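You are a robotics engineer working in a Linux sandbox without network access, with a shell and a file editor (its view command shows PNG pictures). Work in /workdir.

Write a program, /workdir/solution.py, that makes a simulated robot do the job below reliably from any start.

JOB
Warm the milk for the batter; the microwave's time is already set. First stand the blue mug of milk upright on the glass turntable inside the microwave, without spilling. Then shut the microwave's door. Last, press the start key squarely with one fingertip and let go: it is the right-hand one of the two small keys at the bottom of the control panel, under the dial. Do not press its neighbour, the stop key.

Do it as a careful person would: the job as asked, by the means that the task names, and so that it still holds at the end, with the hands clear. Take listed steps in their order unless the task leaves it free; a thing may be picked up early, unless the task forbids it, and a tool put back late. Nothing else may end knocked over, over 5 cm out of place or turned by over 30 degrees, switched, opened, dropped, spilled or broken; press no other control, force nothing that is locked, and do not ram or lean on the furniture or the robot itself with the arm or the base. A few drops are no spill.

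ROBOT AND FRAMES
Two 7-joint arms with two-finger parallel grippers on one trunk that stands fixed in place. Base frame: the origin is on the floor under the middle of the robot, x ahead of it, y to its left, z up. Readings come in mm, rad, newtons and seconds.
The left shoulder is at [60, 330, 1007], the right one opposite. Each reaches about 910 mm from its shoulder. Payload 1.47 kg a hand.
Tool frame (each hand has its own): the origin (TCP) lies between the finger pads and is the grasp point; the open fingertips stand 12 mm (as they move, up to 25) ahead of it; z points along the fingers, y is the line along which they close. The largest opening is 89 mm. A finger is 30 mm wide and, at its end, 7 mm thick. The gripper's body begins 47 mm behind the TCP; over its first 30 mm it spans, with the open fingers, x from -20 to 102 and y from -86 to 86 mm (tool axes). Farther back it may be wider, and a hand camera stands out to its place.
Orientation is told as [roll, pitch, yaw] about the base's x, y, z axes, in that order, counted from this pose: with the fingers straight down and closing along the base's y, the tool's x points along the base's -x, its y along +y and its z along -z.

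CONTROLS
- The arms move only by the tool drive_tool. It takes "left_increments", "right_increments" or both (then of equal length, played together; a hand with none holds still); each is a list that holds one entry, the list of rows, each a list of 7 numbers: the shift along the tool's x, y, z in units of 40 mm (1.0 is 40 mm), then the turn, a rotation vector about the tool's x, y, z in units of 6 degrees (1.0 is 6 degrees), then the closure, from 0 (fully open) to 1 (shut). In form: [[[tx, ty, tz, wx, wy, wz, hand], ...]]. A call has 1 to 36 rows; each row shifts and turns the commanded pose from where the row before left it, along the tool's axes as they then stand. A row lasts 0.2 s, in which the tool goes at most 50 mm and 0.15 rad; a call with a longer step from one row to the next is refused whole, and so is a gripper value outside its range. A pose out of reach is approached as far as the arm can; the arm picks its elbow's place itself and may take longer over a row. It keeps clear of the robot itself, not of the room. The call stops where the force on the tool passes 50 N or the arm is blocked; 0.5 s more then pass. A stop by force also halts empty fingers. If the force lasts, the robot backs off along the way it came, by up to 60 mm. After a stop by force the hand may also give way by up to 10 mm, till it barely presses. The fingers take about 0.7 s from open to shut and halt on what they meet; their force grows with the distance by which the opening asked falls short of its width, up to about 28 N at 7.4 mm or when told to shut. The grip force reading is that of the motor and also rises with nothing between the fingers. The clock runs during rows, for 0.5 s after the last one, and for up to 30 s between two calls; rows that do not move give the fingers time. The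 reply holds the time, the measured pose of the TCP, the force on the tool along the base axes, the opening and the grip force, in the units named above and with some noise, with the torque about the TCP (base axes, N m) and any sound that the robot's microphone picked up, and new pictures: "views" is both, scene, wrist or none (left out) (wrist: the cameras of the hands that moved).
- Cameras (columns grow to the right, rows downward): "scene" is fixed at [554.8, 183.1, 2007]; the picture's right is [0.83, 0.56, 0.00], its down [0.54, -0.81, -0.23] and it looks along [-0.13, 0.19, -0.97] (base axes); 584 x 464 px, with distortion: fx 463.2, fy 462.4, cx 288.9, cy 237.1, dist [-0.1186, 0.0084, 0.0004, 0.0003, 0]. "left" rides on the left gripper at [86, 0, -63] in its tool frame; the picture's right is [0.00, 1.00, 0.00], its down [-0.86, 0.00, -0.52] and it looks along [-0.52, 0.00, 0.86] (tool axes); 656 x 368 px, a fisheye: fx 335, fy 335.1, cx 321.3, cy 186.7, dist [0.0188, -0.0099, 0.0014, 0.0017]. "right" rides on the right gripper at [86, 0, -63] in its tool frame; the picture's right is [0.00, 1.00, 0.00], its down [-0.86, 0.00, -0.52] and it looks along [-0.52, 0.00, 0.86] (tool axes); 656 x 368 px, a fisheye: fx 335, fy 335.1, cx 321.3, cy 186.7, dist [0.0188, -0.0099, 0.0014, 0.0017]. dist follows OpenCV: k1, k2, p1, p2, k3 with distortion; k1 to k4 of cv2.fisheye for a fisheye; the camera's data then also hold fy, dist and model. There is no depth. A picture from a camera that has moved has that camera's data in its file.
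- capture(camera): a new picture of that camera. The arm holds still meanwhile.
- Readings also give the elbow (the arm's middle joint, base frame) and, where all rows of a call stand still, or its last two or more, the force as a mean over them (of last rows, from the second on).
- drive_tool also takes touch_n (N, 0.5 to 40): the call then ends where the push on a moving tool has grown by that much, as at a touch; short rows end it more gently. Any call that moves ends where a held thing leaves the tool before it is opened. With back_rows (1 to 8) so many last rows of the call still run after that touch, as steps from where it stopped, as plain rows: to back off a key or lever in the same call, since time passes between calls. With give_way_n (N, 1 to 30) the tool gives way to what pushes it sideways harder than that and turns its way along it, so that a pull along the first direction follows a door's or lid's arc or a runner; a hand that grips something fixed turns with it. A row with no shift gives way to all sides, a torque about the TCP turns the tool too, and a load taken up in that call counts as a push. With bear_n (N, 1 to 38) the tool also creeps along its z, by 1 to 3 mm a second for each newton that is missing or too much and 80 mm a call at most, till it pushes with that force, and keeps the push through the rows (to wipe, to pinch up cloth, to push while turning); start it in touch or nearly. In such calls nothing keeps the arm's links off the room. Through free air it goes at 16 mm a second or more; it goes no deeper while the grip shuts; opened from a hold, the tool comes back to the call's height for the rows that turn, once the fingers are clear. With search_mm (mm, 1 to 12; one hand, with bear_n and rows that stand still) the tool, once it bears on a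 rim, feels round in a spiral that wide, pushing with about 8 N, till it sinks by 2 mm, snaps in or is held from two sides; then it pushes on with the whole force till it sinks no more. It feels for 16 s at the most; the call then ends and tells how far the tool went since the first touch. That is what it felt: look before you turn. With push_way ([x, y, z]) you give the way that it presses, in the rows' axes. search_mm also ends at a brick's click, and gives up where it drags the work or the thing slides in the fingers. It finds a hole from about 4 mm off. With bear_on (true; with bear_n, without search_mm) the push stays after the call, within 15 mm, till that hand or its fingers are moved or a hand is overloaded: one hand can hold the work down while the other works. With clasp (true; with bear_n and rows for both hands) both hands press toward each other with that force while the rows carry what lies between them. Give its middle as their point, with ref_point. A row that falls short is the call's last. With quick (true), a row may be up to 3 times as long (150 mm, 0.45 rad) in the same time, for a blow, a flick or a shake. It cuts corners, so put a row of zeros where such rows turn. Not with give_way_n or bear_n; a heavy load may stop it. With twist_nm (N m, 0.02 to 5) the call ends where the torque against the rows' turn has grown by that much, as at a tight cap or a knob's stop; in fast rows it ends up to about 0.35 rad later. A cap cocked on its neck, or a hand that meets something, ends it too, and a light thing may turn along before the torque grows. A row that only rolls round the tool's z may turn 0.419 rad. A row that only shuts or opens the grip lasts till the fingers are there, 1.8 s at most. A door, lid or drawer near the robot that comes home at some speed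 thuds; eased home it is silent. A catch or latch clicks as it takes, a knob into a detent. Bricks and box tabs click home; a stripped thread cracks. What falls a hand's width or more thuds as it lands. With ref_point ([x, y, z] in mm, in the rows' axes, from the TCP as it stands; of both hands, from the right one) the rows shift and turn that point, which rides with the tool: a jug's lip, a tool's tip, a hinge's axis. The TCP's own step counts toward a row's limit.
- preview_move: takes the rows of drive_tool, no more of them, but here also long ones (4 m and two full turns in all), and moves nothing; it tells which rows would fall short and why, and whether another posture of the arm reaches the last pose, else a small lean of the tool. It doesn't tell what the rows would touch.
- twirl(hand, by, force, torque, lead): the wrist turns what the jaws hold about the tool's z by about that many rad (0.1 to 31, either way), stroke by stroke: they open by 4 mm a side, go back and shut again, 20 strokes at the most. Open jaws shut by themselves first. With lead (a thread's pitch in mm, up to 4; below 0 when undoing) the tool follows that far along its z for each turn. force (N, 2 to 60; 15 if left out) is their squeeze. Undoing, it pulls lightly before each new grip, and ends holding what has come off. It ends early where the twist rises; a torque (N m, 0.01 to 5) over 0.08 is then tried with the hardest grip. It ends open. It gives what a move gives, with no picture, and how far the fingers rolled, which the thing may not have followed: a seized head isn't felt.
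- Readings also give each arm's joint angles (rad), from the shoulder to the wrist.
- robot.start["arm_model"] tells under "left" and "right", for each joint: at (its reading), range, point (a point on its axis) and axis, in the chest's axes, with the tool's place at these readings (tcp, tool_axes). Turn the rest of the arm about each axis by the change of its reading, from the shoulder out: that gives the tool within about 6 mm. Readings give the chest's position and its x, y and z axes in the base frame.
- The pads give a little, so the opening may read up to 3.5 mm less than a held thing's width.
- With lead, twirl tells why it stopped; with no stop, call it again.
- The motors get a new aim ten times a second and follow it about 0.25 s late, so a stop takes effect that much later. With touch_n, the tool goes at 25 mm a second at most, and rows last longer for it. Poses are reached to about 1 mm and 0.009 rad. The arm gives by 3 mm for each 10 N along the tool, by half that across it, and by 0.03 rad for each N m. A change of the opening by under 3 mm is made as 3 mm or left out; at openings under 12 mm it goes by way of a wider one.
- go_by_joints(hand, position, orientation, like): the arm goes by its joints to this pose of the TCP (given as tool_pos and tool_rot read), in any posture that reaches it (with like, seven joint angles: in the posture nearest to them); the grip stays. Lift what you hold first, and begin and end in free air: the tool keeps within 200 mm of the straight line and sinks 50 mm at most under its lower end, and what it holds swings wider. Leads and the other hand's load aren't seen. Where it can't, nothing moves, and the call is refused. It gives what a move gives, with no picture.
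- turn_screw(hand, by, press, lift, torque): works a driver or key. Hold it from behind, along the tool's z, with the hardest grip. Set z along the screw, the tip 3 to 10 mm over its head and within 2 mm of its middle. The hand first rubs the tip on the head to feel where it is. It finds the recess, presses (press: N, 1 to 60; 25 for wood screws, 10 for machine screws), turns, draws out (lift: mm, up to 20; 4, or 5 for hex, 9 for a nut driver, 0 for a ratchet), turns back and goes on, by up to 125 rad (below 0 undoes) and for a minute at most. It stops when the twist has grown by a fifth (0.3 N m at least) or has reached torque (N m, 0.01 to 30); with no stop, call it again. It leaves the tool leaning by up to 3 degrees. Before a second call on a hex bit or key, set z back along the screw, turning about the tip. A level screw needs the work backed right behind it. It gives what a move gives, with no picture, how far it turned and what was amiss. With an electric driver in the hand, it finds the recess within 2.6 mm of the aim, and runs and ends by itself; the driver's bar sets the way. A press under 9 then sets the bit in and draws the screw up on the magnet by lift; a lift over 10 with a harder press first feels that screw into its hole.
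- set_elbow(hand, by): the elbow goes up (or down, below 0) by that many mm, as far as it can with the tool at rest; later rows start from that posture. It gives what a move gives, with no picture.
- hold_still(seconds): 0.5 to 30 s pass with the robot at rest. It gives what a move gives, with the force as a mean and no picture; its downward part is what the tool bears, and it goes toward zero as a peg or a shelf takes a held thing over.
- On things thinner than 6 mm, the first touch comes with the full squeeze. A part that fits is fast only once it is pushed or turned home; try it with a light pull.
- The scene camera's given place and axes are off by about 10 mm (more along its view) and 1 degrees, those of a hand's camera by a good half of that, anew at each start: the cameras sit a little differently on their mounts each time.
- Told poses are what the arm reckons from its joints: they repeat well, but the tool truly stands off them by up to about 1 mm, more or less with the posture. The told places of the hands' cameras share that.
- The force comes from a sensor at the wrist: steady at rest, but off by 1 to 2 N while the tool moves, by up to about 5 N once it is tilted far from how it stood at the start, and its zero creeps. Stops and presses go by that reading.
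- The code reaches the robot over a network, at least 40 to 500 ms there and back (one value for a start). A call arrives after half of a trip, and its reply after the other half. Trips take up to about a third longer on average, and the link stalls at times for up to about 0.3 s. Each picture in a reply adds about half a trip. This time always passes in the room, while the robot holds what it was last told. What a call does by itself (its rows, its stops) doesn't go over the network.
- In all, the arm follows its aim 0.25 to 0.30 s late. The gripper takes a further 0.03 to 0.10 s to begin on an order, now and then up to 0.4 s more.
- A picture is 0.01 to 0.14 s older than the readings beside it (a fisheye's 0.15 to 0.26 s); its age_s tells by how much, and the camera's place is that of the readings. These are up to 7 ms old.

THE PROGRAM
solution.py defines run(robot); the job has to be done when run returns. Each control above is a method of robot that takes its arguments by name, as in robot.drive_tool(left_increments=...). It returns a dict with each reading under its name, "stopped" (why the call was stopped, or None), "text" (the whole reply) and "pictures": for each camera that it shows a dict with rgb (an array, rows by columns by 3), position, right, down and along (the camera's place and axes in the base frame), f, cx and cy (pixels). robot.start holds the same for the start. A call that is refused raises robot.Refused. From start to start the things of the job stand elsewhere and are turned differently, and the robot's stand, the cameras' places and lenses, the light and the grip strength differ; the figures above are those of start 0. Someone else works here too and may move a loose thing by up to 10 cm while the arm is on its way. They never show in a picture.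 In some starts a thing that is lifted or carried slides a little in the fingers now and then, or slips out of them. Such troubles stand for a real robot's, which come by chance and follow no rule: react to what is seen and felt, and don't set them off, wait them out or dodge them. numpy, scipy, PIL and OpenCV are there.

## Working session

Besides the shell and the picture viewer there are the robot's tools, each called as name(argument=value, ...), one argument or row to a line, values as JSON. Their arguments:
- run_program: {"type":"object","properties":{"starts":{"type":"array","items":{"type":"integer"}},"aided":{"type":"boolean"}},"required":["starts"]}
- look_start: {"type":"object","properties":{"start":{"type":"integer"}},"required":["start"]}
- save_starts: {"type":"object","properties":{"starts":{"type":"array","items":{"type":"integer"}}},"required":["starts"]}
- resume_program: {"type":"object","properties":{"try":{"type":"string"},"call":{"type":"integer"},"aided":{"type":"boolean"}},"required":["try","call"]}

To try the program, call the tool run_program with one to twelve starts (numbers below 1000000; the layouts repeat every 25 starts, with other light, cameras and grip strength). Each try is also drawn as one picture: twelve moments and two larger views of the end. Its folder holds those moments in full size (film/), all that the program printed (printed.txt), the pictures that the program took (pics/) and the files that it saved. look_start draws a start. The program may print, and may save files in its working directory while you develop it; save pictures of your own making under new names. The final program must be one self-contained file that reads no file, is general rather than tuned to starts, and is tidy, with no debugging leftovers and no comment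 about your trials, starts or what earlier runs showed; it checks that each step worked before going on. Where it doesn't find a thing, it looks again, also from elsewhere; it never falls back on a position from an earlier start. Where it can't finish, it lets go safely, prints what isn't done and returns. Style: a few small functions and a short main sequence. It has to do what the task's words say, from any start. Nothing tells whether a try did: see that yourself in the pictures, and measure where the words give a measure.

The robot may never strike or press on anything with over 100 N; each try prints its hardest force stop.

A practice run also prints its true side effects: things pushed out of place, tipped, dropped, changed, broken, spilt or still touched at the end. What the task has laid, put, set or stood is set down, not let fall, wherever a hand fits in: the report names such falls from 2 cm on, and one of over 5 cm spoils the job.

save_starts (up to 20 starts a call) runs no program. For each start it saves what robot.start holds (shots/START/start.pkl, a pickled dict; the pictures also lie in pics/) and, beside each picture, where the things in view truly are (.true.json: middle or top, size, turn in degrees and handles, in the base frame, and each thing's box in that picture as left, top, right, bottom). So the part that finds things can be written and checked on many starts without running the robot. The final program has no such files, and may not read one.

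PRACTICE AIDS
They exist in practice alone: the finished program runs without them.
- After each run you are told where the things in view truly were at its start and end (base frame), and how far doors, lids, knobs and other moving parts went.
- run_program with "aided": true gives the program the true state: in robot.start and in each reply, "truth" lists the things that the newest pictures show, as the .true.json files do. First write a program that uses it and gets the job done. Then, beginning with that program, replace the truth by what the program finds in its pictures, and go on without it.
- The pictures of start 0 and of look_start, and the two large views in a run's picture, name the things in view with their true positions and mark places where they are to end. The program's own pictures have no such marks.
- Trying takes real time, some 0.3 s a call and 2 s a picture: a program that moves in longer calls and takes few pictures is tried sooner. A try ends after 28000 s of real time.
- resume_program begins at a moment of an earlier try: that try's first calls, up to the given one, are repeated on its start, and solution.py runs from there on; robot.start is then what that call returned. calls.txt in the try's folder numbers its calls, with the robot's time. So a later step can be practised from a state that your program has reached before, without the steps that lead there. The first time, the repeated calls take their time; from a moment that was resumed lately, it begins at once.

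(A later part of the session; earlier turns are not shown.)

```bash
cd /workdir; cat dev/mont.py; ls runs/033_start6021/pics/*.png | wc -l; python3 dev/mont.py runs/033_start6021 0 400; awk 'length>110' solution.py; diff dev/clean_033.py solution.py
```

```text
import sys, glob, os, cv2, numpy as np
run = sys.argv[1]
files = sorted(glob.glob(f"{run}/pics/*.png"))
lo, hi = int(sys.argv[2]), int(sys.argv[3])
files = files[lo:hi]
tiles = []
for f in files:
    im = cv2.imread(f)
    im = cv2.resize(im, (328, 184))
    cv2.putText(im, os.path.basename(f)[:-4], (4, 16), 0, 0.5, (0, 255, 255), 1)
    tiles.append(im)
while len(tiles) % 5:
    tiles.append(np.zeros_like(tiles[0]))
cv2.imwrite("dev/z.png", np.vstack([np.hstack(tiles[i:i+5]) for i in range(0, len(tiles), 5)]))
24
592a593,603
> def hops_needed(world, hand, goal, gap):
>     """In how many hops to go to a posture nearby, so that the elbow, which strays in each, keeps clear."""
>     for count in (1, 2, 3, 5, 8):
>         meant = np.linspace(world.q[hand], goal, 6 * count + 1)
>         tracks, alive = follow(hand, meant[:-1:6], tool_at(hand, meant[1:].reshape(count, 6, 7)), 1)
>         needed = min(free_room(world, hand, meant, gap).min() - 4, 28)
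>         if len(alive) == count and free_room(world, hand, tracks, gap).min() > needed:
>             break
>     return count
> 
> 
1078a1090,1095
>     def stride(self, world, hand, q, slack):
>         """Go to a posture nearby in one hop, or in several exact ones where room is scarce."""
>         count = hops_needed(world, hand, q, self.gap(hand))
>         return all(self.hop(hand, part, slack if count == 1 else 0.03)
>                    for part in np.linspace(self.q[hand], q, count + 1)[1:])
> 
1085,1087c1102,1104
<             hops = [q for a, b in zip(route, route[1:])
<                     for q in np.linspace(a, b, int(abs(b - a).max() / 0.6) + 2)[1:]]
<             if all(self.hop(hand, q, 0.15) for q in hops[:-1]) and self.hop(hand, goal, 0.05):
---
>             stops = [q for a, b in zip(route, route[1:])
>                      for q in np.linspace(a, b, int(abs(b - a).max() / 0.6) + 2)[1:]]
>             if all(self.stride(world, hand, q, 0.05 if q is stops[-1] else 0.15) for q in stops):
```

View /workdir/dev/z.png

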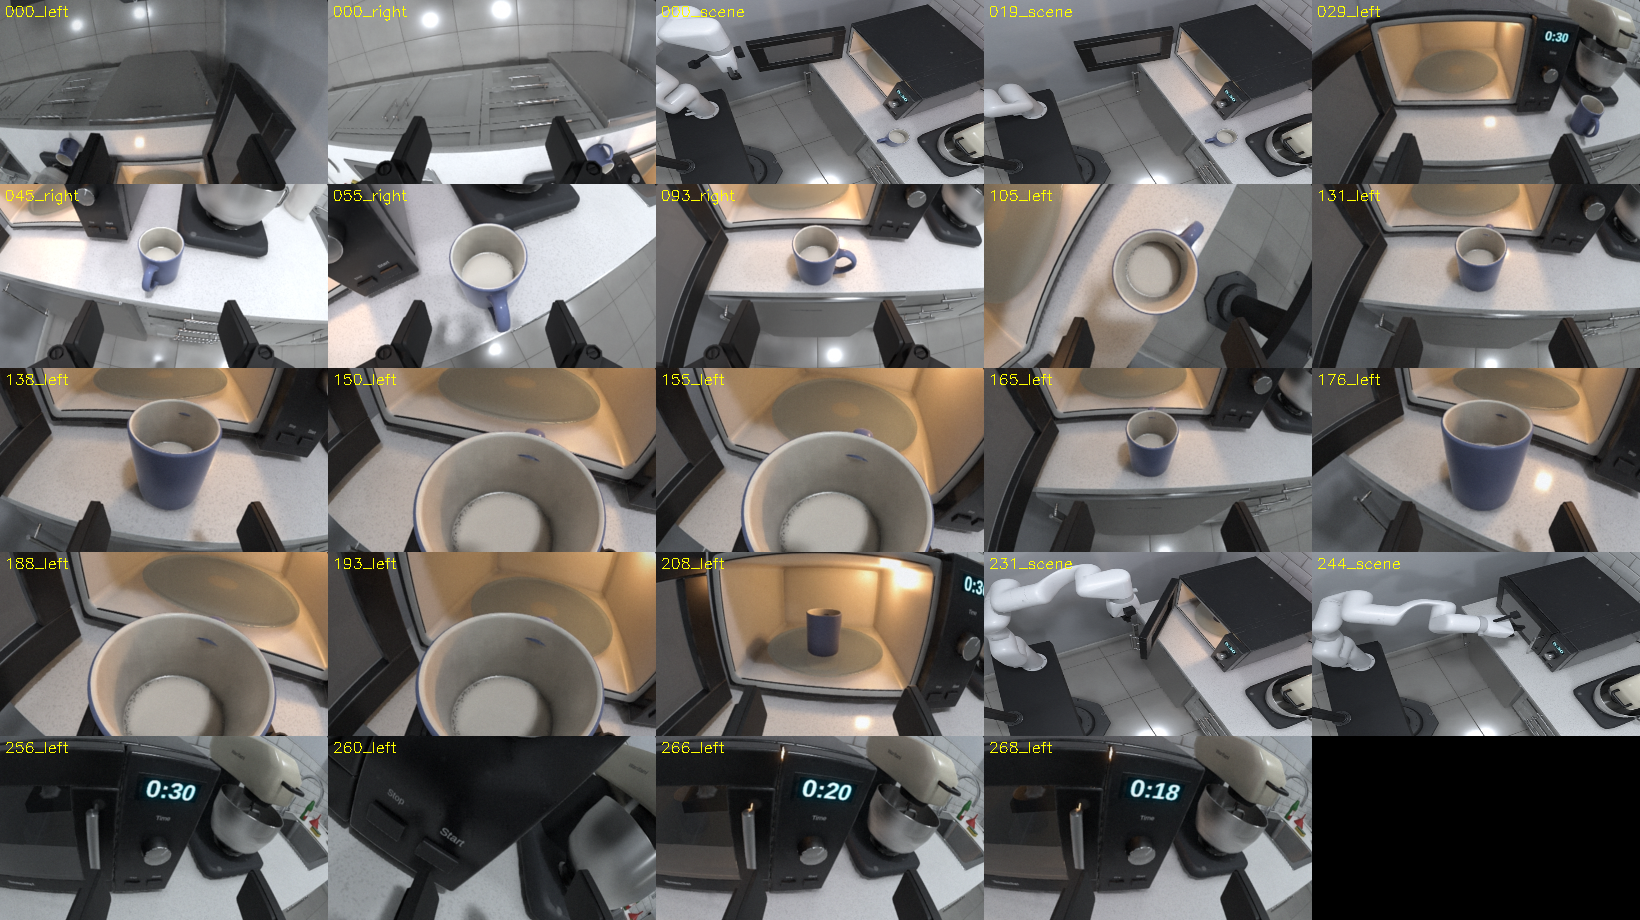

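run_program(
  starts=[7000,7001,7002,7003,7004,7005,7006,7007,7008,7009,7010,7011],
)

```text
start 7000: the program ran to its end; ended at 357 s after 148 calls; force stops 0; side effects: none; picture: runs/037_start7000/film.png
truly, at the start (base frame, mm): mug middle [802.0, 262.0, 957.0], turned -21.0 degrees; microwave plate top [609.0, 787.0, 962.0], turned -43.0 degrees; microwave door middle [194.0, 652.0, 1061.0], turned to 100.0 degrees (shut 0.0, open 100.0); microwave start button middle [665.0, 467.0, 959.0], slid to -0.0 (shut 0.0, open 2.0); microwave stop button middle [633.0, 497.0, 959.0], slid to -0.0 (shut 0.0, open 2.0); microwave time dial middle [643.0, 475.0, 1067.0], turned to 30.0 degrees (shut 0.0, open 330.0)
truly, at the end (base frame, mm): mug middle [609.0, 799.0, 1009.0], turned 48.0 degrees; microwave door middle [481.0, 660.0, 1061.0], turned to -0.0 degrees (shut 0.0, open 100.0); microwave start button middle [665.0, 467.0, 959.0], slid to -0.0 (shut 0.0, open 2.0); microwave time dial middle [643.0, 475.0, 1067.0], turned to 30.0 degrees (shut 0.0, open 330.0); stand mixer beater middle [944.0, 371.0, 1036.0], turned to -0.0 degrees (shut 0.0, open 180.0); mixer bowl middle [957.0, 359.0, 1026.0], turned -43.0 degrees; stand mixer head middle [998.0, 431.0, 1196.0], turned to -0.0 degrees (shut 0.0, open 50.0); microwave turntable middle [609.0, 787.0, 958.0], turned to 398.0 degrees (shut 0.0, open 90.0)
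truly, parts that move: microwave door turns from 0 (shut) to 100 (open) degrees: 100 at the start, -0 to 100 on the way, -0 at the end; microwave start button slides from 0 (shut) to 2 (open) mm: -0 at the start, -0 to 1.9 on the way, -0 at the end; microwave stop button slides from 0 (shut) to 2 (open) mm: -0 at the start, -0 to -0 on the way, -0 at the end; microwave time dial turns from 0 (shut) to 330 (open) degrees: 30 at the start, 30 to 30 on the way, 30 at the end; stand mixer beater turns from 0 (shut) to 180 (open) degrees: -0 at the start, -0 to -0 on the way, -0 at the end; stand mixer head turns from 0 (shut) to 50 (open) degrees: -0 at the start, -0 to -0 on the way, -0 at the end; top kitchen unit drawer slides from 0 (shut) to 475 (open) mm: 0 at the start, 0 to 0 on the way, 0 at the end; second kitchen unit drawer slides from 0 (shut) to 475 (open) mm: 0 at the start, 0 to 0 on the way, 0 at the end

start 7001: the program ran to its end; ended at 362 s after 143 calls; force stops 0; side effects: none; picture: runs/037_start7001/film.png
truly, at the start (base frame, mm): mug middle [223.0, -683.0, 957.0], turned 20.0 degrees; microwave plate top [708.0, -636.0, 962.0], turned -142.0 degrees; microwave door middle [639.0, -204.0, 1061.0], turned to 100.0 degrees (shut 0.0, open 100.0); microwave start button middle [383.0, -641.0, 959.0], slid to -0.0 (shut 0.0, open 2.0); microwave stop button middle [418.0, -614.0, 959.0], slid to -0.0 (shut 0.0, open 2.0); stand mixer beater middle [245.0, -901.0, 1036.0], turned to -0.0 degrees (shut 0.0, open 180.0); mixer bowl middle [231.0, -913.0, 1026.0], turned -142.0 degrees; stand mixer head middle [295.0, -965.0, 1196.0], turned to -0.0 degrees (shut 0.0, open 50.0); microwave time dial middle [395.0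, -621.0, 1067.0], turned to 30.0 degrees (shut 0.0, open 330.0); stand mixer speed dial middle [284.0, -1068.0, 1198.0], turned to 0.0 degrees (shut 0.0, open 120.0); stand mixer middle [288.0, -956.0, 1022.0], turned -142.0 degrees
truly, at the end (base frame, mm): mug middle [704.0, -622.0, 1009.0], turned 94.0 degrees; microwave plate top [708.0, -636.0, 962.0], turned -38.0 degrees; microwave door middle [603.0, -489.0, 1061.0], turned to -0.0 degrees (shut 0.0, open 100.0); microwave start button middle [383.0, -641.0, 959.0], slid to -0.0 (shut 0.0, open 2.0); microwave stop button middle [418.0, -614.0, 959.0], slid to -0.0 (shut 0.0, open 2.0); microwave time dial middle [395.0, -621.0, 1067.0], turned to 30.0 degrees (shut 0.0, open 330.0); microwave turntable middle [708.0, -636.0, 958.0], turned to 463.7 degrees (shut 0.0, open 90.0); stand mixer beater middle [245.0, -901.0, 1036.0], turned to -0.0 degrees (shut 0.0, open 180.0); mixer bowl middle [231.0, -913.0, 1026.0], turned -142.0 degrees
truly, parts that move: microwave door turns from 0 (shut) to 100 (open) degrees: 100 at the start, -0 to 100 on the way, -0 at the end; microwave start button slides from 0 (shut) to 2 (open) mm: -0 at the start, -0 to 1.9 on the way, -0 at the end; microwave stop button slides from 0 (shut) to 2 (open) mm: -0 at the start, -0 to -0 on the way, -0 at the end; stand mixer beater turns from 0 (shut) to 180 (open) degrees: -0 at the start, -0 to -0 on the way, -0 at the end; stand mixer head turns from 0 (shut) to 50 (open) degrees: -0 at the start, -0 to -0 on the way, -0 at the end; microwave time dial turns from 0 (shut) to 330 (open) degrees: 30 at the start, 30 to 30 on the way, 30 at the end; stand mixer speed dial turns from 0 (shut) to 120 (open) degrees: 0 at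 the start, 0 to 0 on the way, 0 at the end; top kitchen unit drawer slides from 0 (shut) to 475 (open) mm: 0 at the start, 0 to 0 on the way, 0 at the end

start 7002: the program ran to its end; ended at 365 s after 144 calls; force stops 0; side effects: none; picture: runs/037_start7002/film.png
truly, at the start (base frame, mm): mug middle [638.0, 106.0, 957.0], turned -170.0 degrees; microwave plate top [869.0, 304.0, 962.0], turned -83.0 degrees; microwave door middle [465.0, 471.0, 1061.0], turned to 100.0 degrees (shut 0.0, open 100.0); microwave start button middle [704.0, 24.0, 959.0], slid to -0.0 (shut 0.0, open 2.0); microwave stop button middle [699.0, 68.0, 959.0], slid to -0.0 (shut 0.0, open 2.0); microwave time dial middle [693.0, 45.0, 1067.0], turned to 30.0 degrees (shut 0.0, open 330.0)
truly, at the end (base frame, mm): mug middle [870.0, 317.0, 1009.0], turned 37.0 degrees; microwave door middle [689.0, 291.0, 1061.0], turned to -0.0 degrees (shut 0.0, open 100.0); microwave start button middle [704.0, 24.0, 959.0], slid to -0.0 (shut 0.0, open 2.0); microwave stop button middle [699.0, 68.0, 959.0], slid to -0.0 (shut 0.0, open 2.0); microwave time dial middle [693.0, 45.0, 1067.0], turned to 30.0 degrees (shut 0.0, open 330.0); stand mixer beater middle [854.0, -229.0, 1036.0], turned to -0.0 degrees (shut 0.0, open 180.0); mixer bowl middle [856.0, -247.0, 1026.0], turned -83.0 degrees
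truly, parts that move: microwave door turns from 0 (shut) to 100 (open) degrees: 100 at the start, -0 to 100 on the way, -0 at the end; microwave start button slides from 0 (shut) to 2 (open) mm: -0 at the start, -0 to 2 on the way, -0 at the end; microwave stop button slides from 0 (shut) to 2 (open) mm: -0 at the start, -0 to -0 on the way, -0 at the end; microwave time dial turns from 0 (shut) to 330 (open) degrees: 30 at the start, 30 to 30 on the way, 30 at the end; microwave turntable turns from 0 (shut) to 90 (open) degrees: 0 at the start, 0 to 192.1 on the way, 192.1 at the end; stand mixer beater turns from 0 (shut) to 180 (open) degrees: -0 at the start, -0 to -0 on the way, -0 at the end; stand mixer head turns from 0 (shut) to 50 (open) degrees: -0 at the start, -0 to -0 on the way, -0 at the end; top kitchen unit drawer slides from 0 (shut) to 475 (open) mm: 0 at the start, 0 to 0 on the way, 0 at the end

start 7003: the program ran to its end; ended at 449 s after 193 calls; force stops 0; side effects: none; picture: runs/037_start7003/film.png
truly, at the start (base frame, mm): mug middle [726.0, -357.0, 957.0], turned -72.0 degrees; microwave plate top [951.0, 144.0, 962.0], turned -86.0 degrees; microwave door middle [557.0, 332.0, 1061.0], turned to 100.0 degrees (shut 0.0, open 100.0); microwave start button middle [772.0, -126.0, 959.0], slid to -0.0 (shut 0.0, open 2.0); microwave stop button middle [769.0, -82.0, 959.0], slid to -0.0 (shut 0.0, open 2.0); microwave time dial middle [761.0, -105.0, 1067.0], turned to 30.0 degrees (shut 0.0, open 330.0)
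truly, at the end (base frame, mm): mug middle [939.0, 128.0, 1009.0], turned 94.0 degrees; microwave door middle [771.0, 141.0, 1061.0], turned to -0.0 degrees (shut 0.0, open 100.0); microwave start button middle [772.0, -126.0, 959.0], slid to -0.0 (shut 0.0, open 2.0); microwave stop button middle [769.0, -82.0, 959.0], slid to -0.0 (shut 0.0, open 2.0); microwave time dial middle [761.0, -105.0, 1067.0], turned to 30.0 degrees (shut 0.0, open 330.0); stand mixer beater middle [908.0, -387.0, 1036.0], turned to -0.0 degrees (shut 0.0, open 180.0); mixer bowl middle [909.0, -406.0, 1026.0], turned -86.0 degrees; stand mixer head middle [989.0, -382.0, 1196.0], turned to -0.0 degrees (shut 0.0, open 50.0)
truly, parts that move: microwave door turns from 0 (shut) to 100 (open) degrees: 100 at the start, -0 to 100 on the way, -0 at the end; microwave start button slides from 0 (shut) to 2 (open) mm: -0 at the start, -0 to 2 on the way, -0 at the end; microwave stop button slides from 0 (shut) to 2 (open) mm: -0 at the start, -0 to -0 on the way, -0 at the end; microwave time dial turns from 0 (shut) to 330 (open) degrees: 30 at the start, 30 to 30 on the way, 30 at the end; stand mixer beater turns from 0 (shut) to 180 (open) degrees: -0 at the start, -0 to -0 on the way, -0 at the end; stand mixer head turns from 0 (shut) to 50 (open) degrees: -0 at the start, -0 to -0 on the way, -0 at the end; top kitchen unit drawer slides from 0 (shut) to 475 (open) mm: 0 at the start, 0 to 0 on the way, 0 at the end; second kitchen unit drawer slides from 0 (shut) to 475 (open) mm: 0 at the start, 0 to 0 on the way, 0 at the end

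start 7004: the program ran to its end; ended at 130 s after 61 calls; force stops 0; side effects: none; picture: runs/037_start7004/film.png
truly, at the start (base frame, mm): mug middle [366.0, 65.0, 957.0], turned -42.0 degrees; microwave plate top [647.0, 192.0, 962.0], turned -91.0 degrees; microwave door middle [270.0, 413.0, 1061.0], turned to 100.0 degrees (shut 0.0, open 100.0); microwave start button middle [446.0, -62.0, 959.0], slid to -0.0 (shut 0.0, open 2.0); microwave stop button middle [446.0, -18.0, 959.0], slid to -0.0 (shut 0.0, open 2.0); microwave time dial middle [437.0, -40.0, 1067.0], turned to 30.0 degrees (shut 0.0, open 330.0); microwave turntable middle [647.0, 192.0, 958.0], turned to 0.0 degrees (shut 0.0, open 90.0)
truly, at the end (base frame, mm): mug middle [664.0, 172.0, 1009.0], turned -24.0 degrees; microwave plate top [647.0, 192.0, 962.0], turned -91.0 degrees; microwave door middle [270.0, 413.0, 1061.0], turned to 100.0 degrees (shut 0.0, open 100.0); microwave start button middle [446.0, -62.0, 959.0], slid to -0.0 (shut 0.0, open 2.0); microwave stop button middle [446.0, -18.0, 959.0], slid to -0.0 (shut 0.0, open 2.0); microwave time dial middle [437.0, -40.0, 1067.0], turned to 30.0 degrees (shut 0.0, open 330.0); microwave turntable middle [647.0, 192.0, 958.0], turned to 0.0 degrees (shut 0.0, open 90.0)
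truly, parts that move: microwave door turns from 0 (shut) to 100 (open) degrees: 100 at the start, 100 to 100 on the way, 100 at the end; microwave start button slides from 0 (shut) to 2 (open) mm: -0 at the start, -0 to -0 on the way, -0 at the end; microwave stop button slides from 0 (shut) to 2 (open) mm: -0 at the start, -0 to -0 on the way, -0 at the end; microwave time dial turns from 0 (shut) to 330 (open) degrees: 30 at the start, 30 to 30 on the way, 30 at the end; microwave turntable turns from 0 (shut) to 90 (open) degrees: 0 at the start, 0 to 0 on the way, 0 at the end; stand mixer head turns from 0 (shut) to 50 (open) degrees: -0 at the start, -0 to -0 on the way, -0 at the end; stand mixer beater turns from 0 (shut) to 180 (open) degrees: -0 at the start, -0 to -0 on the way, -0 at the end
Not done: shutting the door, pressing the start key; the robot's shoulder stands in the door's swing.

start 7005: the program ran to its end; ended at 453 s after 176 calls; force stops 0; side effects: none; picture: runs/037_start7005/film.png
truly, at the start (base frame, mm): mug middle [259.0, -761.0, 957.0], turned 66.0 degrees; microwave plate top [818.0, -545.0, 962.0], turned -134.0 degrees; microwave door middle [690.0, -127.0, 1061.0], turned to 100.0 degrees (shut 0.0, open 100.0); microwave start button middle [497.0, -595.0, 959.0], slid to -0.0 (shut 0.0, open 2.0); microwave stop button middle [527.0, -564.0, 959.0], slid to -0.0 (shut 0.0, open 2.0); microwave time dial middle [506.0, -573.0, 1067.0], turned to 30.0 degrees (shut 0.0, open 330.0); stand mixer beater middle [396.0, -872.0, 1036.0], turned to -0.0 degrees (shut 0.0, open 180.0); mixer bowl middle [384.0, -885.0, 1026.0], turned -134.0 degrees; stand mixer head middle [455.0, -928.0, 1196.0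], turned to -0.0 degrees (shut 0.0, open 50.0)
truly, at the end (base frame, mm): mug middle [814.0, -520.0, 1009.0], turned 88.0 degrees; microwave plate top [818.0, -545.0, 962.0], turned -55.0 degrees; microwave door middle [693.0, -414.0, 1061.0], turned to -0.0 degrees (shut 0.0, open 100.0); microwave start button middle [497.0, -595.0, 959.0], slid to -0.0 (shut 0.0, open 2.0); microwave stop button middle [527.0, -564.0, 959.0], slid to -0.0 (shut 0.0, open 2.0); microwave time dial middle [506.0, -573.0, 1067.0], turned to 30.0 degrees (shut 0.0, open 330.0); microwave turntable middle [818.0, -545.0, 958.0], turned to 438.2 degrees (shut 0.0, open 90.0); stand mixer beater middle [396.0, -872.0, 1036.0], turned to -0.0 degrees (shut 0.0, open 180.0); mixer bowl middle [384.0, -885.0, 1026.0], turned -134.0 degrees
truly, parts that move: microwave door turns from 0 (shut) to 100 (open) degrees: 100 at the start, -0 to 100 on the way, -0 at the end; microwave start button slides from 0 (shut) to 2 (open) mm: -0 at the start, -0 to 1.5 on the way, -0 at the end; microwave stop button slides from 0 (shut) to 2 (open) mm: -0 at the start, -0 to -0 on the way, -0 at the end; microwave time dial turns from 0 (shut) to 330 (open) degrees: 30 at the start, 30 to 30 on the way, 30 at the end; stand mixer beater turns from 0 (shut) to 180 (open) degrees: -0 at the start, -0 to -0 on the way, -0 at the end; stand mixer head turns from 0 (shut) to 50 (open) degrees: -0 at the start, -0 to -0 on the way, -0 at the end; stand mixer speed dial turns from 0 (shut) to 120 (open) degrees: 0 at the start, 0 to 0 on the way, 0 at the end; top kitchen unit drawer slides from 0 (shut) to 475 (open) mm: 0 at the start, 0 to 0 on the way, 0 at the end

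start 7006: the program ran to its end; ended at 320 s after 134 calls; force stops 0; side effects: none; picture: runs/037_start7006/film.png
truly, at the start (base frame, mm): mug middle [219.0, -792.0, 957.0], turned -138.0 degrees; microwave plate top [784.0, -607.0, 962.0], turned -138.0 degrees; microwave door middle [687.0, -180.0, 1061.0], turned to 100.0 degrees (shut 0.0, open 100.0); microwave start button middle [461.0, -634.0, 959.0], slid to -0.0 (shut 0.0, open 2.0); microwave stop button middle [493.0, -604.0, 959.0], slid to -0.0 (shut 0.0, open 2.0); stand mixer beater middle [340.0, -902.0, 1036.0], turned to -0.0 degrees (shut 0.0, open 180.0); mixer bowl middle [327.0, -915.0, 1026.0], turned -138.0 degrees; stand mixer head middle [395.0, -962.0, 1196.0], turned to -0.0 degrees (shut 0.0, open 50.0); microwave time dial middle [471.0, -612.0, 1067.0], turned to 30.0 degrees (shut 0.0, open 330.0)
truly, at the end (base frame, mm): mug middle [797.0, -628.0, 1009.0], turned -18.0 degrees; microwave plate top [784.0, -607.0, 962.0], turned -72.0 degrees; microwave door middle [669.0, -467.0, 1061.0], turned to -0.0 degrees (shut 0.0, open 100.0); microwave start button middle [461.0, -634.0, 959.0], slid to -0.0 (shut 0.0, open 2.0); microwave stop button middle [493.0, -604.0, 959.0], slid to -0.0 (shut 0.0, open 2.0); microwave time dial middle [471.0, -612.0, 1067.0], turned to 30.0 degrees (shut 0.0, open 330.0); stand mixer beater middle [340.0, -902.0, 1036.0], turned to -0.0 degrees (shut 0.0, open 180.0); mixer bowl middle [327.0, -915.0, 1026.0], turned -138.0 degrees; stand mixer head middle [395.0, -962.0, 1196.0], turned to -0.0 degrees (shut 0.0, open 50.0)
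truly, parts that move: microwave door turns from 0 (shut) to 100 (open) degrees: 100 at the start, -0 to 100 on the way, -0 at the end; microwave start button slides from 0 (shut) to 2 (open) mm: -0 at the start, -0 to 1.5 on the way, -0 at the end; microwave stop button slides from 0 (shut) to 2 (open) mm: -0 at the start, -0 to -0 on the way, -0 at the end; stand mixer beater turns from 0 (shut) to 180 (open) degrees: -0 at the start, -0 to -0 on the way, -0 at the end; stand mixer head turns from 0 (shut) to 50 (open) degrees: -0 at the start, -0 to -0 on the way, -0 at the end; microwave time dial turns from 0 (shut) to 330 (open) degrees: 30 at the start, 30 to 30 on the way, 30 at the end; stand mixer speed dial turns from 0 (shut) to 120 (open) degrees: 0 at the start, 0 to 0 on the way, 0 at the end; top kitchen unit drawer slides from 0 (shut) to 475 (open) mm: 0 at the start, 0 to 0 on the way, 0 at the end

start 7007: the program ran to its end; ended at 378 s after 143 calls; force stops 0; side effects: none; picture: runs/037_start7007/film.png
truly, at the start (base frame, mm): mug middle [701.0, -237.0, 957.0], turned 167.0 degrees; microwave plate top [956.0, 197.0, 962.0], turned -87.0 degrees; microwave door middle [563.0, 388.0, 1061.0], turned to 100.0 degrees (shut 0.0, open 100.0); microwave start button middle [775.0, -73.0, 959.0], slid to -0.0 (shut 0.0, open 2.0); microwave stop button middle [772.0, -29.0, 959.0], slid to -0.0 (shut 0.0, open 2.0)
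truly, at the end (base frame, mm): mug middle [958.0, 183.0, 1009.0], turned 51.0 degrees; microwave door middle [775.0, 195.0, 1061.0], turned to -0.0 degrees (shut 0.0, open 100.0); microwave start button middle [775.0, -73.0, 959.0], slid to -0.0 (shut 0.0, open 2.0); microwave stop button middle [772.0, -29.0, 959.0], slid to -0.0 (shut 0.0, open 2.0); microwave time dial middle [764.0, -51.0, 1067.0], turned to 30.0 degrees (shut 0.0, open 330.0); stand mixer beater middle [909.0, -334.0, 1036.0], turned to -0.0 degrees (shut 0.0, open 180.0); mixer bowl middle [910.0, -353.0, 1026.0], turned -87.0 degrees; stand mixer head middle [989.0, -330.0, 1196.0], turned to -0.0 degrees (shut 0.0, open 50.0)
truly, parts that move: microwave door turns from 0 (shut) to 100 (open) degrees: 100 at the start, -0 to 100 on the way, -0 at the end; microwave start button slides from 0 (shut) to 2 (open) mm: -0 at the start, -0 to 1.8 on the way, -0 at the end; microwave stop button slides from 0 (shut) to 2 (open) mm: -0 at the start, -0 to -0 on the way, -0 at the end; microwave time dial turns from 0 (shut) to 330 (open) degrees: 30 at the start, 30 to 30 on the way, 30 at the end; stand mixer beater turns from 0 (shut) to 180 (open) degrees: -0 at the start, -0 to -0 on the way, -0 at the end; stand mixer head turns from 0 (shut) to 50 (open) degrees: -0 at the start, -0 to -0 on the way, -0 at the end; top kitchen unit drawer slides from 0 (shut) to 475 (open) mm: 0 at the start, 0 to 0 on the way, 0 at the end; second kitchen unit drawer slides from 0 (shut) to 475 (open) mm: 0 at the start, 0 to 0 on the way, 0 at the end

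start 7008: the program ran to its end; ended at 327 s after 134 calls; force stops 0; side effects: none; picture: runs/037_start7008/film.png
truly, at the start (base frame, mm): mug middle [428.0, -541.0, 957.0], turned 48.0 degrees; microwave plate top [769.0, -631.0, 962.0], turned -138.0 degrees; microwave door middle [672.0, -205.0, 1061.0], turned to 100.0 degrees (shut 0.0, open 100.0); microwave start button middle [445.0, -658.0, 959.0], slid to -0.0 (shut 0.0, open 2.0); microwave stop button middle [478.0, -629.0, 959.0], slid to -0.0 (shut 0.0, open 2.0); microwave time dial middle [456.0, -637.0, 1067.0], turned to 30.0 degrees (shut 0.0, open 330.0)
truly, at the end (base frame, mm): mug middle [780.0, -610.0, 1009.0], turned 52.0 degrees; microwave plate top [769.0, -631.0, 962.0], turned -101.0 degrees; microwave door middle [654.0, -491.0, 1061.0], turned to -0.0 degrees (shut 0.0, open 100.0); microwave start button middle [445.0, -658.0, 959.0], slid to -0.0 (shut 0.0, open 2.0); microwave stop button middle [478.0, -629.0, 959.0], slid to -0.0 (shut 0.0, open 2.0); microwave time dial middle [456.0, -637.0, 1067.0], turned to 30.0 degrees (shut 0.0, open 330.0); stand mixer beater middle [325.0, -927.0, 1036.0], turned to -0.0 degrees (shut 0.0, open 180.0); mixer bowl middle [311.0, -939.0, 1026.0], turned -138.0 degrees; stand mixer head middle [379.0, -986.0, 1196.0], turned to -0.0 degrees (shut 0.0, open 50.0)
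truly, parts that move: microwave door turns from 0 (shut) to 100 (open) degrees: 100 at the start, -0 to 100 on the way, -0 at the end; microwave start button slides from 0 (shut) to 2 (open) mm: -0 at the start, -0 to 1.2 on the way, -0 at the end; microwave stop button slides from 0 (shut) to 2 (open) mm: -0 at the start, -0 to -0 on the way, -0 at the end; microwave time dial turns from 0 (shut) to 330 (open) degrees: 30 at the start, 30 to 30 on the way, 30 at the end; stand mixer head turns from 0 (shut) to 50 (open) degrees: -0 at the start, -0 to -0 on the way, -0 at the end; stand mixer beater turns from 0 (shut) to 180 (open) degrees: -0 at the start, -0 to -0 on the way, -0 at the end; top kitchen unit drawer slides from 0 (shut) to 475 (open) mm: 0 at the start, 0 to 0 on the way, 0 at the end; microwave turntable turns from 0 (shut) to 90 (open) degrees: 0 at the start, 0 to 182.2 on the way, 182.2 at the end

start 7009: the program ran to its end; ended at 418 s after 160 calls; force stops 0; side effects: none; picture: runs/037_start7009/film.png
truly, at the start (base frame, mm): mug middle [678.0, -393.0, 957.0], turned -14.0 degrees; microwave plate top [929.0, 151.0, 962.0], turned -89.0 degrees; microwave door middle [543.0, 357.0, 1061.0], turned to 100.0 degrees (shut 0.0, open 100.0); microwave start button middle [738.0, -111.0, 959.0], slid to -0.0 (shut 0.0, open 2.0); microwave stop button middle [737.0, -67.0, 959.0], slid to -0.0 (shut 0.0, open 2.0)
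truly, at the end (base frame, mm): mug middle [935.0, 153.0, 1009.0], turned 76.0 degrees; microwave door middle [748.0, 156.0, 1061.0], turned to -0.0 degrees (shut 0.0, open 100.0); microwave start button middle [738.0, -111.0, 959.0], slid to -0.0 (shut 0.0, open 2.0); microwave stop button middle [737.0, -67.0, 959.0], slid to -0.0 (shut 0.0, open 2.0); microwave time dial middle [728.0, -89.0, 1067.0], turned to 30.0 degrees (shut 0.0, open 330.0); microwave turntable middle [929.0, 151.0, 958.0], turned to 432.3 degrees (shut 0.0, open 90.0)
truly, parts that move: microwave door turns from 0 (shut) to 100 (open) degrees: 100 at the start, -0 to 100 on the way, -0 at the end; microwave start button slides from 0 (shut) to 2 (open) mm: -0 at the start, -0 to 2 on the way, -0 at the end; microwave stop button slides from 0 (shut) to 2 (open) mm: -0 at the start, -0 to -0 on the way, -0 at the end; microwave time dial turns from 0 (shut) to 330 (open) degrees: 30 at the start, 30 to 30 on the way, 30 at the end; stand mixer beater turns from 0 (shut) to 180 (open) degrees: -0 at the start, -0 to -0 on the way, -0 at the end; stand mixer head turns from 0 (shut) to 50 (open) degrees: -0 at the start, -0 to -0 on the way, -0 at the end; top kitchen unit drawer slides from 0 (shut) to 475 (open) mm: 0 at the start, 0 to 0 on the way, 0 at the end; second kitchen unit drawer slides from 0 (shut) to 475 (open) mm: 0 at the start, 0 to 0 on the way, 0 at the end

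start 7010: the program ran to its end; ended at 335 s after 143 calls; force stops 0; side effects: none; picture: runs/037_start7010/film.png
truly, at the start (base frame, mm): mug middle [488.0, 177.0, 957.0], turned -173.0 degrees; microwave plate top [749.0, 305.0, 962.0], turned -84.0 degrees; microwave door middle [349.0, 480.0, 1061.0], turned to 100.0 degrees (shut 0.0, open 100.0); microwave start button middle [579.0, 28.0, 959.0], slid to -0.0 (shut 0.0, open 2.0); microwave stop button middle [575.0, 72.0, 959.0], slid to -0.0 (shut 0.0, open 2.0); microwave time dial middle [568.0, 49.0, 1067.0], turned to 30.0 degrees (shut 0.0, open 330.0)
truly, at the end (base frame, mm): mug middle [758.0, 301.0, 1009.0], turned -23.0 degrees; microwave door middle [569.0, 295.0, 1061.0], turned to -0.0 degrees (shut 0.0, open 100.0); microwave start button middle [579.0, 28.0, 959.0], slid to -0.0 (shut 0.0, open 2.0); microwave time dial middle [568.0, 49.0, 1067.0], turned to 30.0 degrees (shut 0.0, open 330.0); stand mixer beater middle [724.0, -228.0, 1036.0], turned to -0.0 degrees (shut 0.0, open 180.0); mixer bowl middle [726.0, -246.0, 1026.0], turned -84.0 degrees; stand mixer head middle [804.0, -219.0, 1196.0], turned to -0.0 degrees (shut 0.0, open 50.0); microwave turntable middle [749.0, 305.0, 958.0], turned to 369.3 degrees (shut 0.0, open 90.0)
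truly, parts that move: microwave door turns from 0 (shut) to 100 (open) degrees: 100 at the start, -0 to 100 on the way, -0 at the end; microwave start button slides from 0 (shut) to 2 (open) mm: -0 at the start, -0 to 1.5 on the way, -0 at the end; microwave stop button slides from 0 (shut) to 2 (open) mm: -0 at the start, -0 to -0 on the way, -0 at the end; microwave time dial turns from 0 (shut) to 330 (open) degrees: 30 at the start, 30 to 30 on the way, 30 at the end; stand mixer head turns from 0 (shut) to 50 (open) degrees: -0 at the start, -0 to -0 on the way, -0 at the end; stand mixer beater turns from 0 (shut) to 180 (open) degrees: -0 at the start, -0 to -0 on the way, -0 at the end; microwave turntable turns from 0 (shut) to 90 (open) degrees: 0 at the start, 0 to 369.3 on the way, 369.3 at the end; top kitchen unit drawer slides from 0 (shut) to 475 (open) mm: 0 at the start, 0 to 0 on the way, 0 at the end

start 7011: the program ran to its end; ended at 335 s after 130 calls; force stops 0; side effects: none; picture: runs/037_start7011/film.png
truly, at the start (base frame, mm): mug middle [565.0, -11.0, 957.0], turned 91.0 degrees; microwave plate top [817.0, 148.0, 962.0], turned -93.0 degrees; microwave door middle [447.0, 381.0, 1061.0], turned to 100.0 degrees (shut 0.0, open 100.0); microwave start button middle [608.0, -100.0, 959.0], slid to -0.0 (shut 0.0, open 2.0); microwave stop button middle [610.0, -56.0, 959.0], slid to -0.0 (shut 0.0, open 2.0); microwave time dial middle [600.0, -77.0, 1067.0], turned to 30.0 degrees (shut 0.0, open 330.0)
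truly, at the end (base frame, mm): mug middle [791.0, 144.0, 1009.0], turned 141.0 degrees; microwave door middle [637.0, 166.0, 1061.0], turned to -0.0 degrees (shut 0.0, open 100.0); microwave start button middle [608.0, -100.0, 959.0], slid to -0.0 (shut 0.0, open 2.0); microwave stop button middle [610.0, -56.0, 959.0], slid to -0.0 (shut 0.0, open 2.0); microwave time dial middle [600.0, -77.0, 1067.0], turned to 30.0 degrees (shut 0.0, open 330.0); microwave turntable middle [817.0, 148.0, 958.0], turned to 439.2 degrees (shut 0.0, open 90.0)
truly, parts that move: microwave door turns from 0 (shut) to 100 (open) degrees: 100 at the start, -0 to 100 on the way, -0 at the end; microwave start button slides from 0 (shut) to 2 (open) mm: -0 at the start, -0 to 1.6 on the way, -0 at the end; microwave stop button slides from 0 (shut) to 2 (open) mm: -0 at the start, -0 to -0 on the way, -0 at the end; microwave time dial turns from 0 (shut) to 330 (open) degrees: 30 at the start, 30 to 30 on the way, 30 at the end; microwave turntable turns from 0 (shut) to 90 (open) degrees: 0 at the start, 0 to 439.2 on the way, 439.2 at the end; stand mixer beater turns from 0 (shut) to 180 (open) degrees: -0 at the start, -0 to -0 on the way, -0 at the end; stand mixer head turns from 0 (shut) to 50 (open) degrees: -0 at the start, -0 to -0 on the way, -0 at the end; top kitchen unit drawer slides from 0 (shut) to 475 (open) mm: 0 at the start, 0 to 0 on the way, 0 at the end
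```

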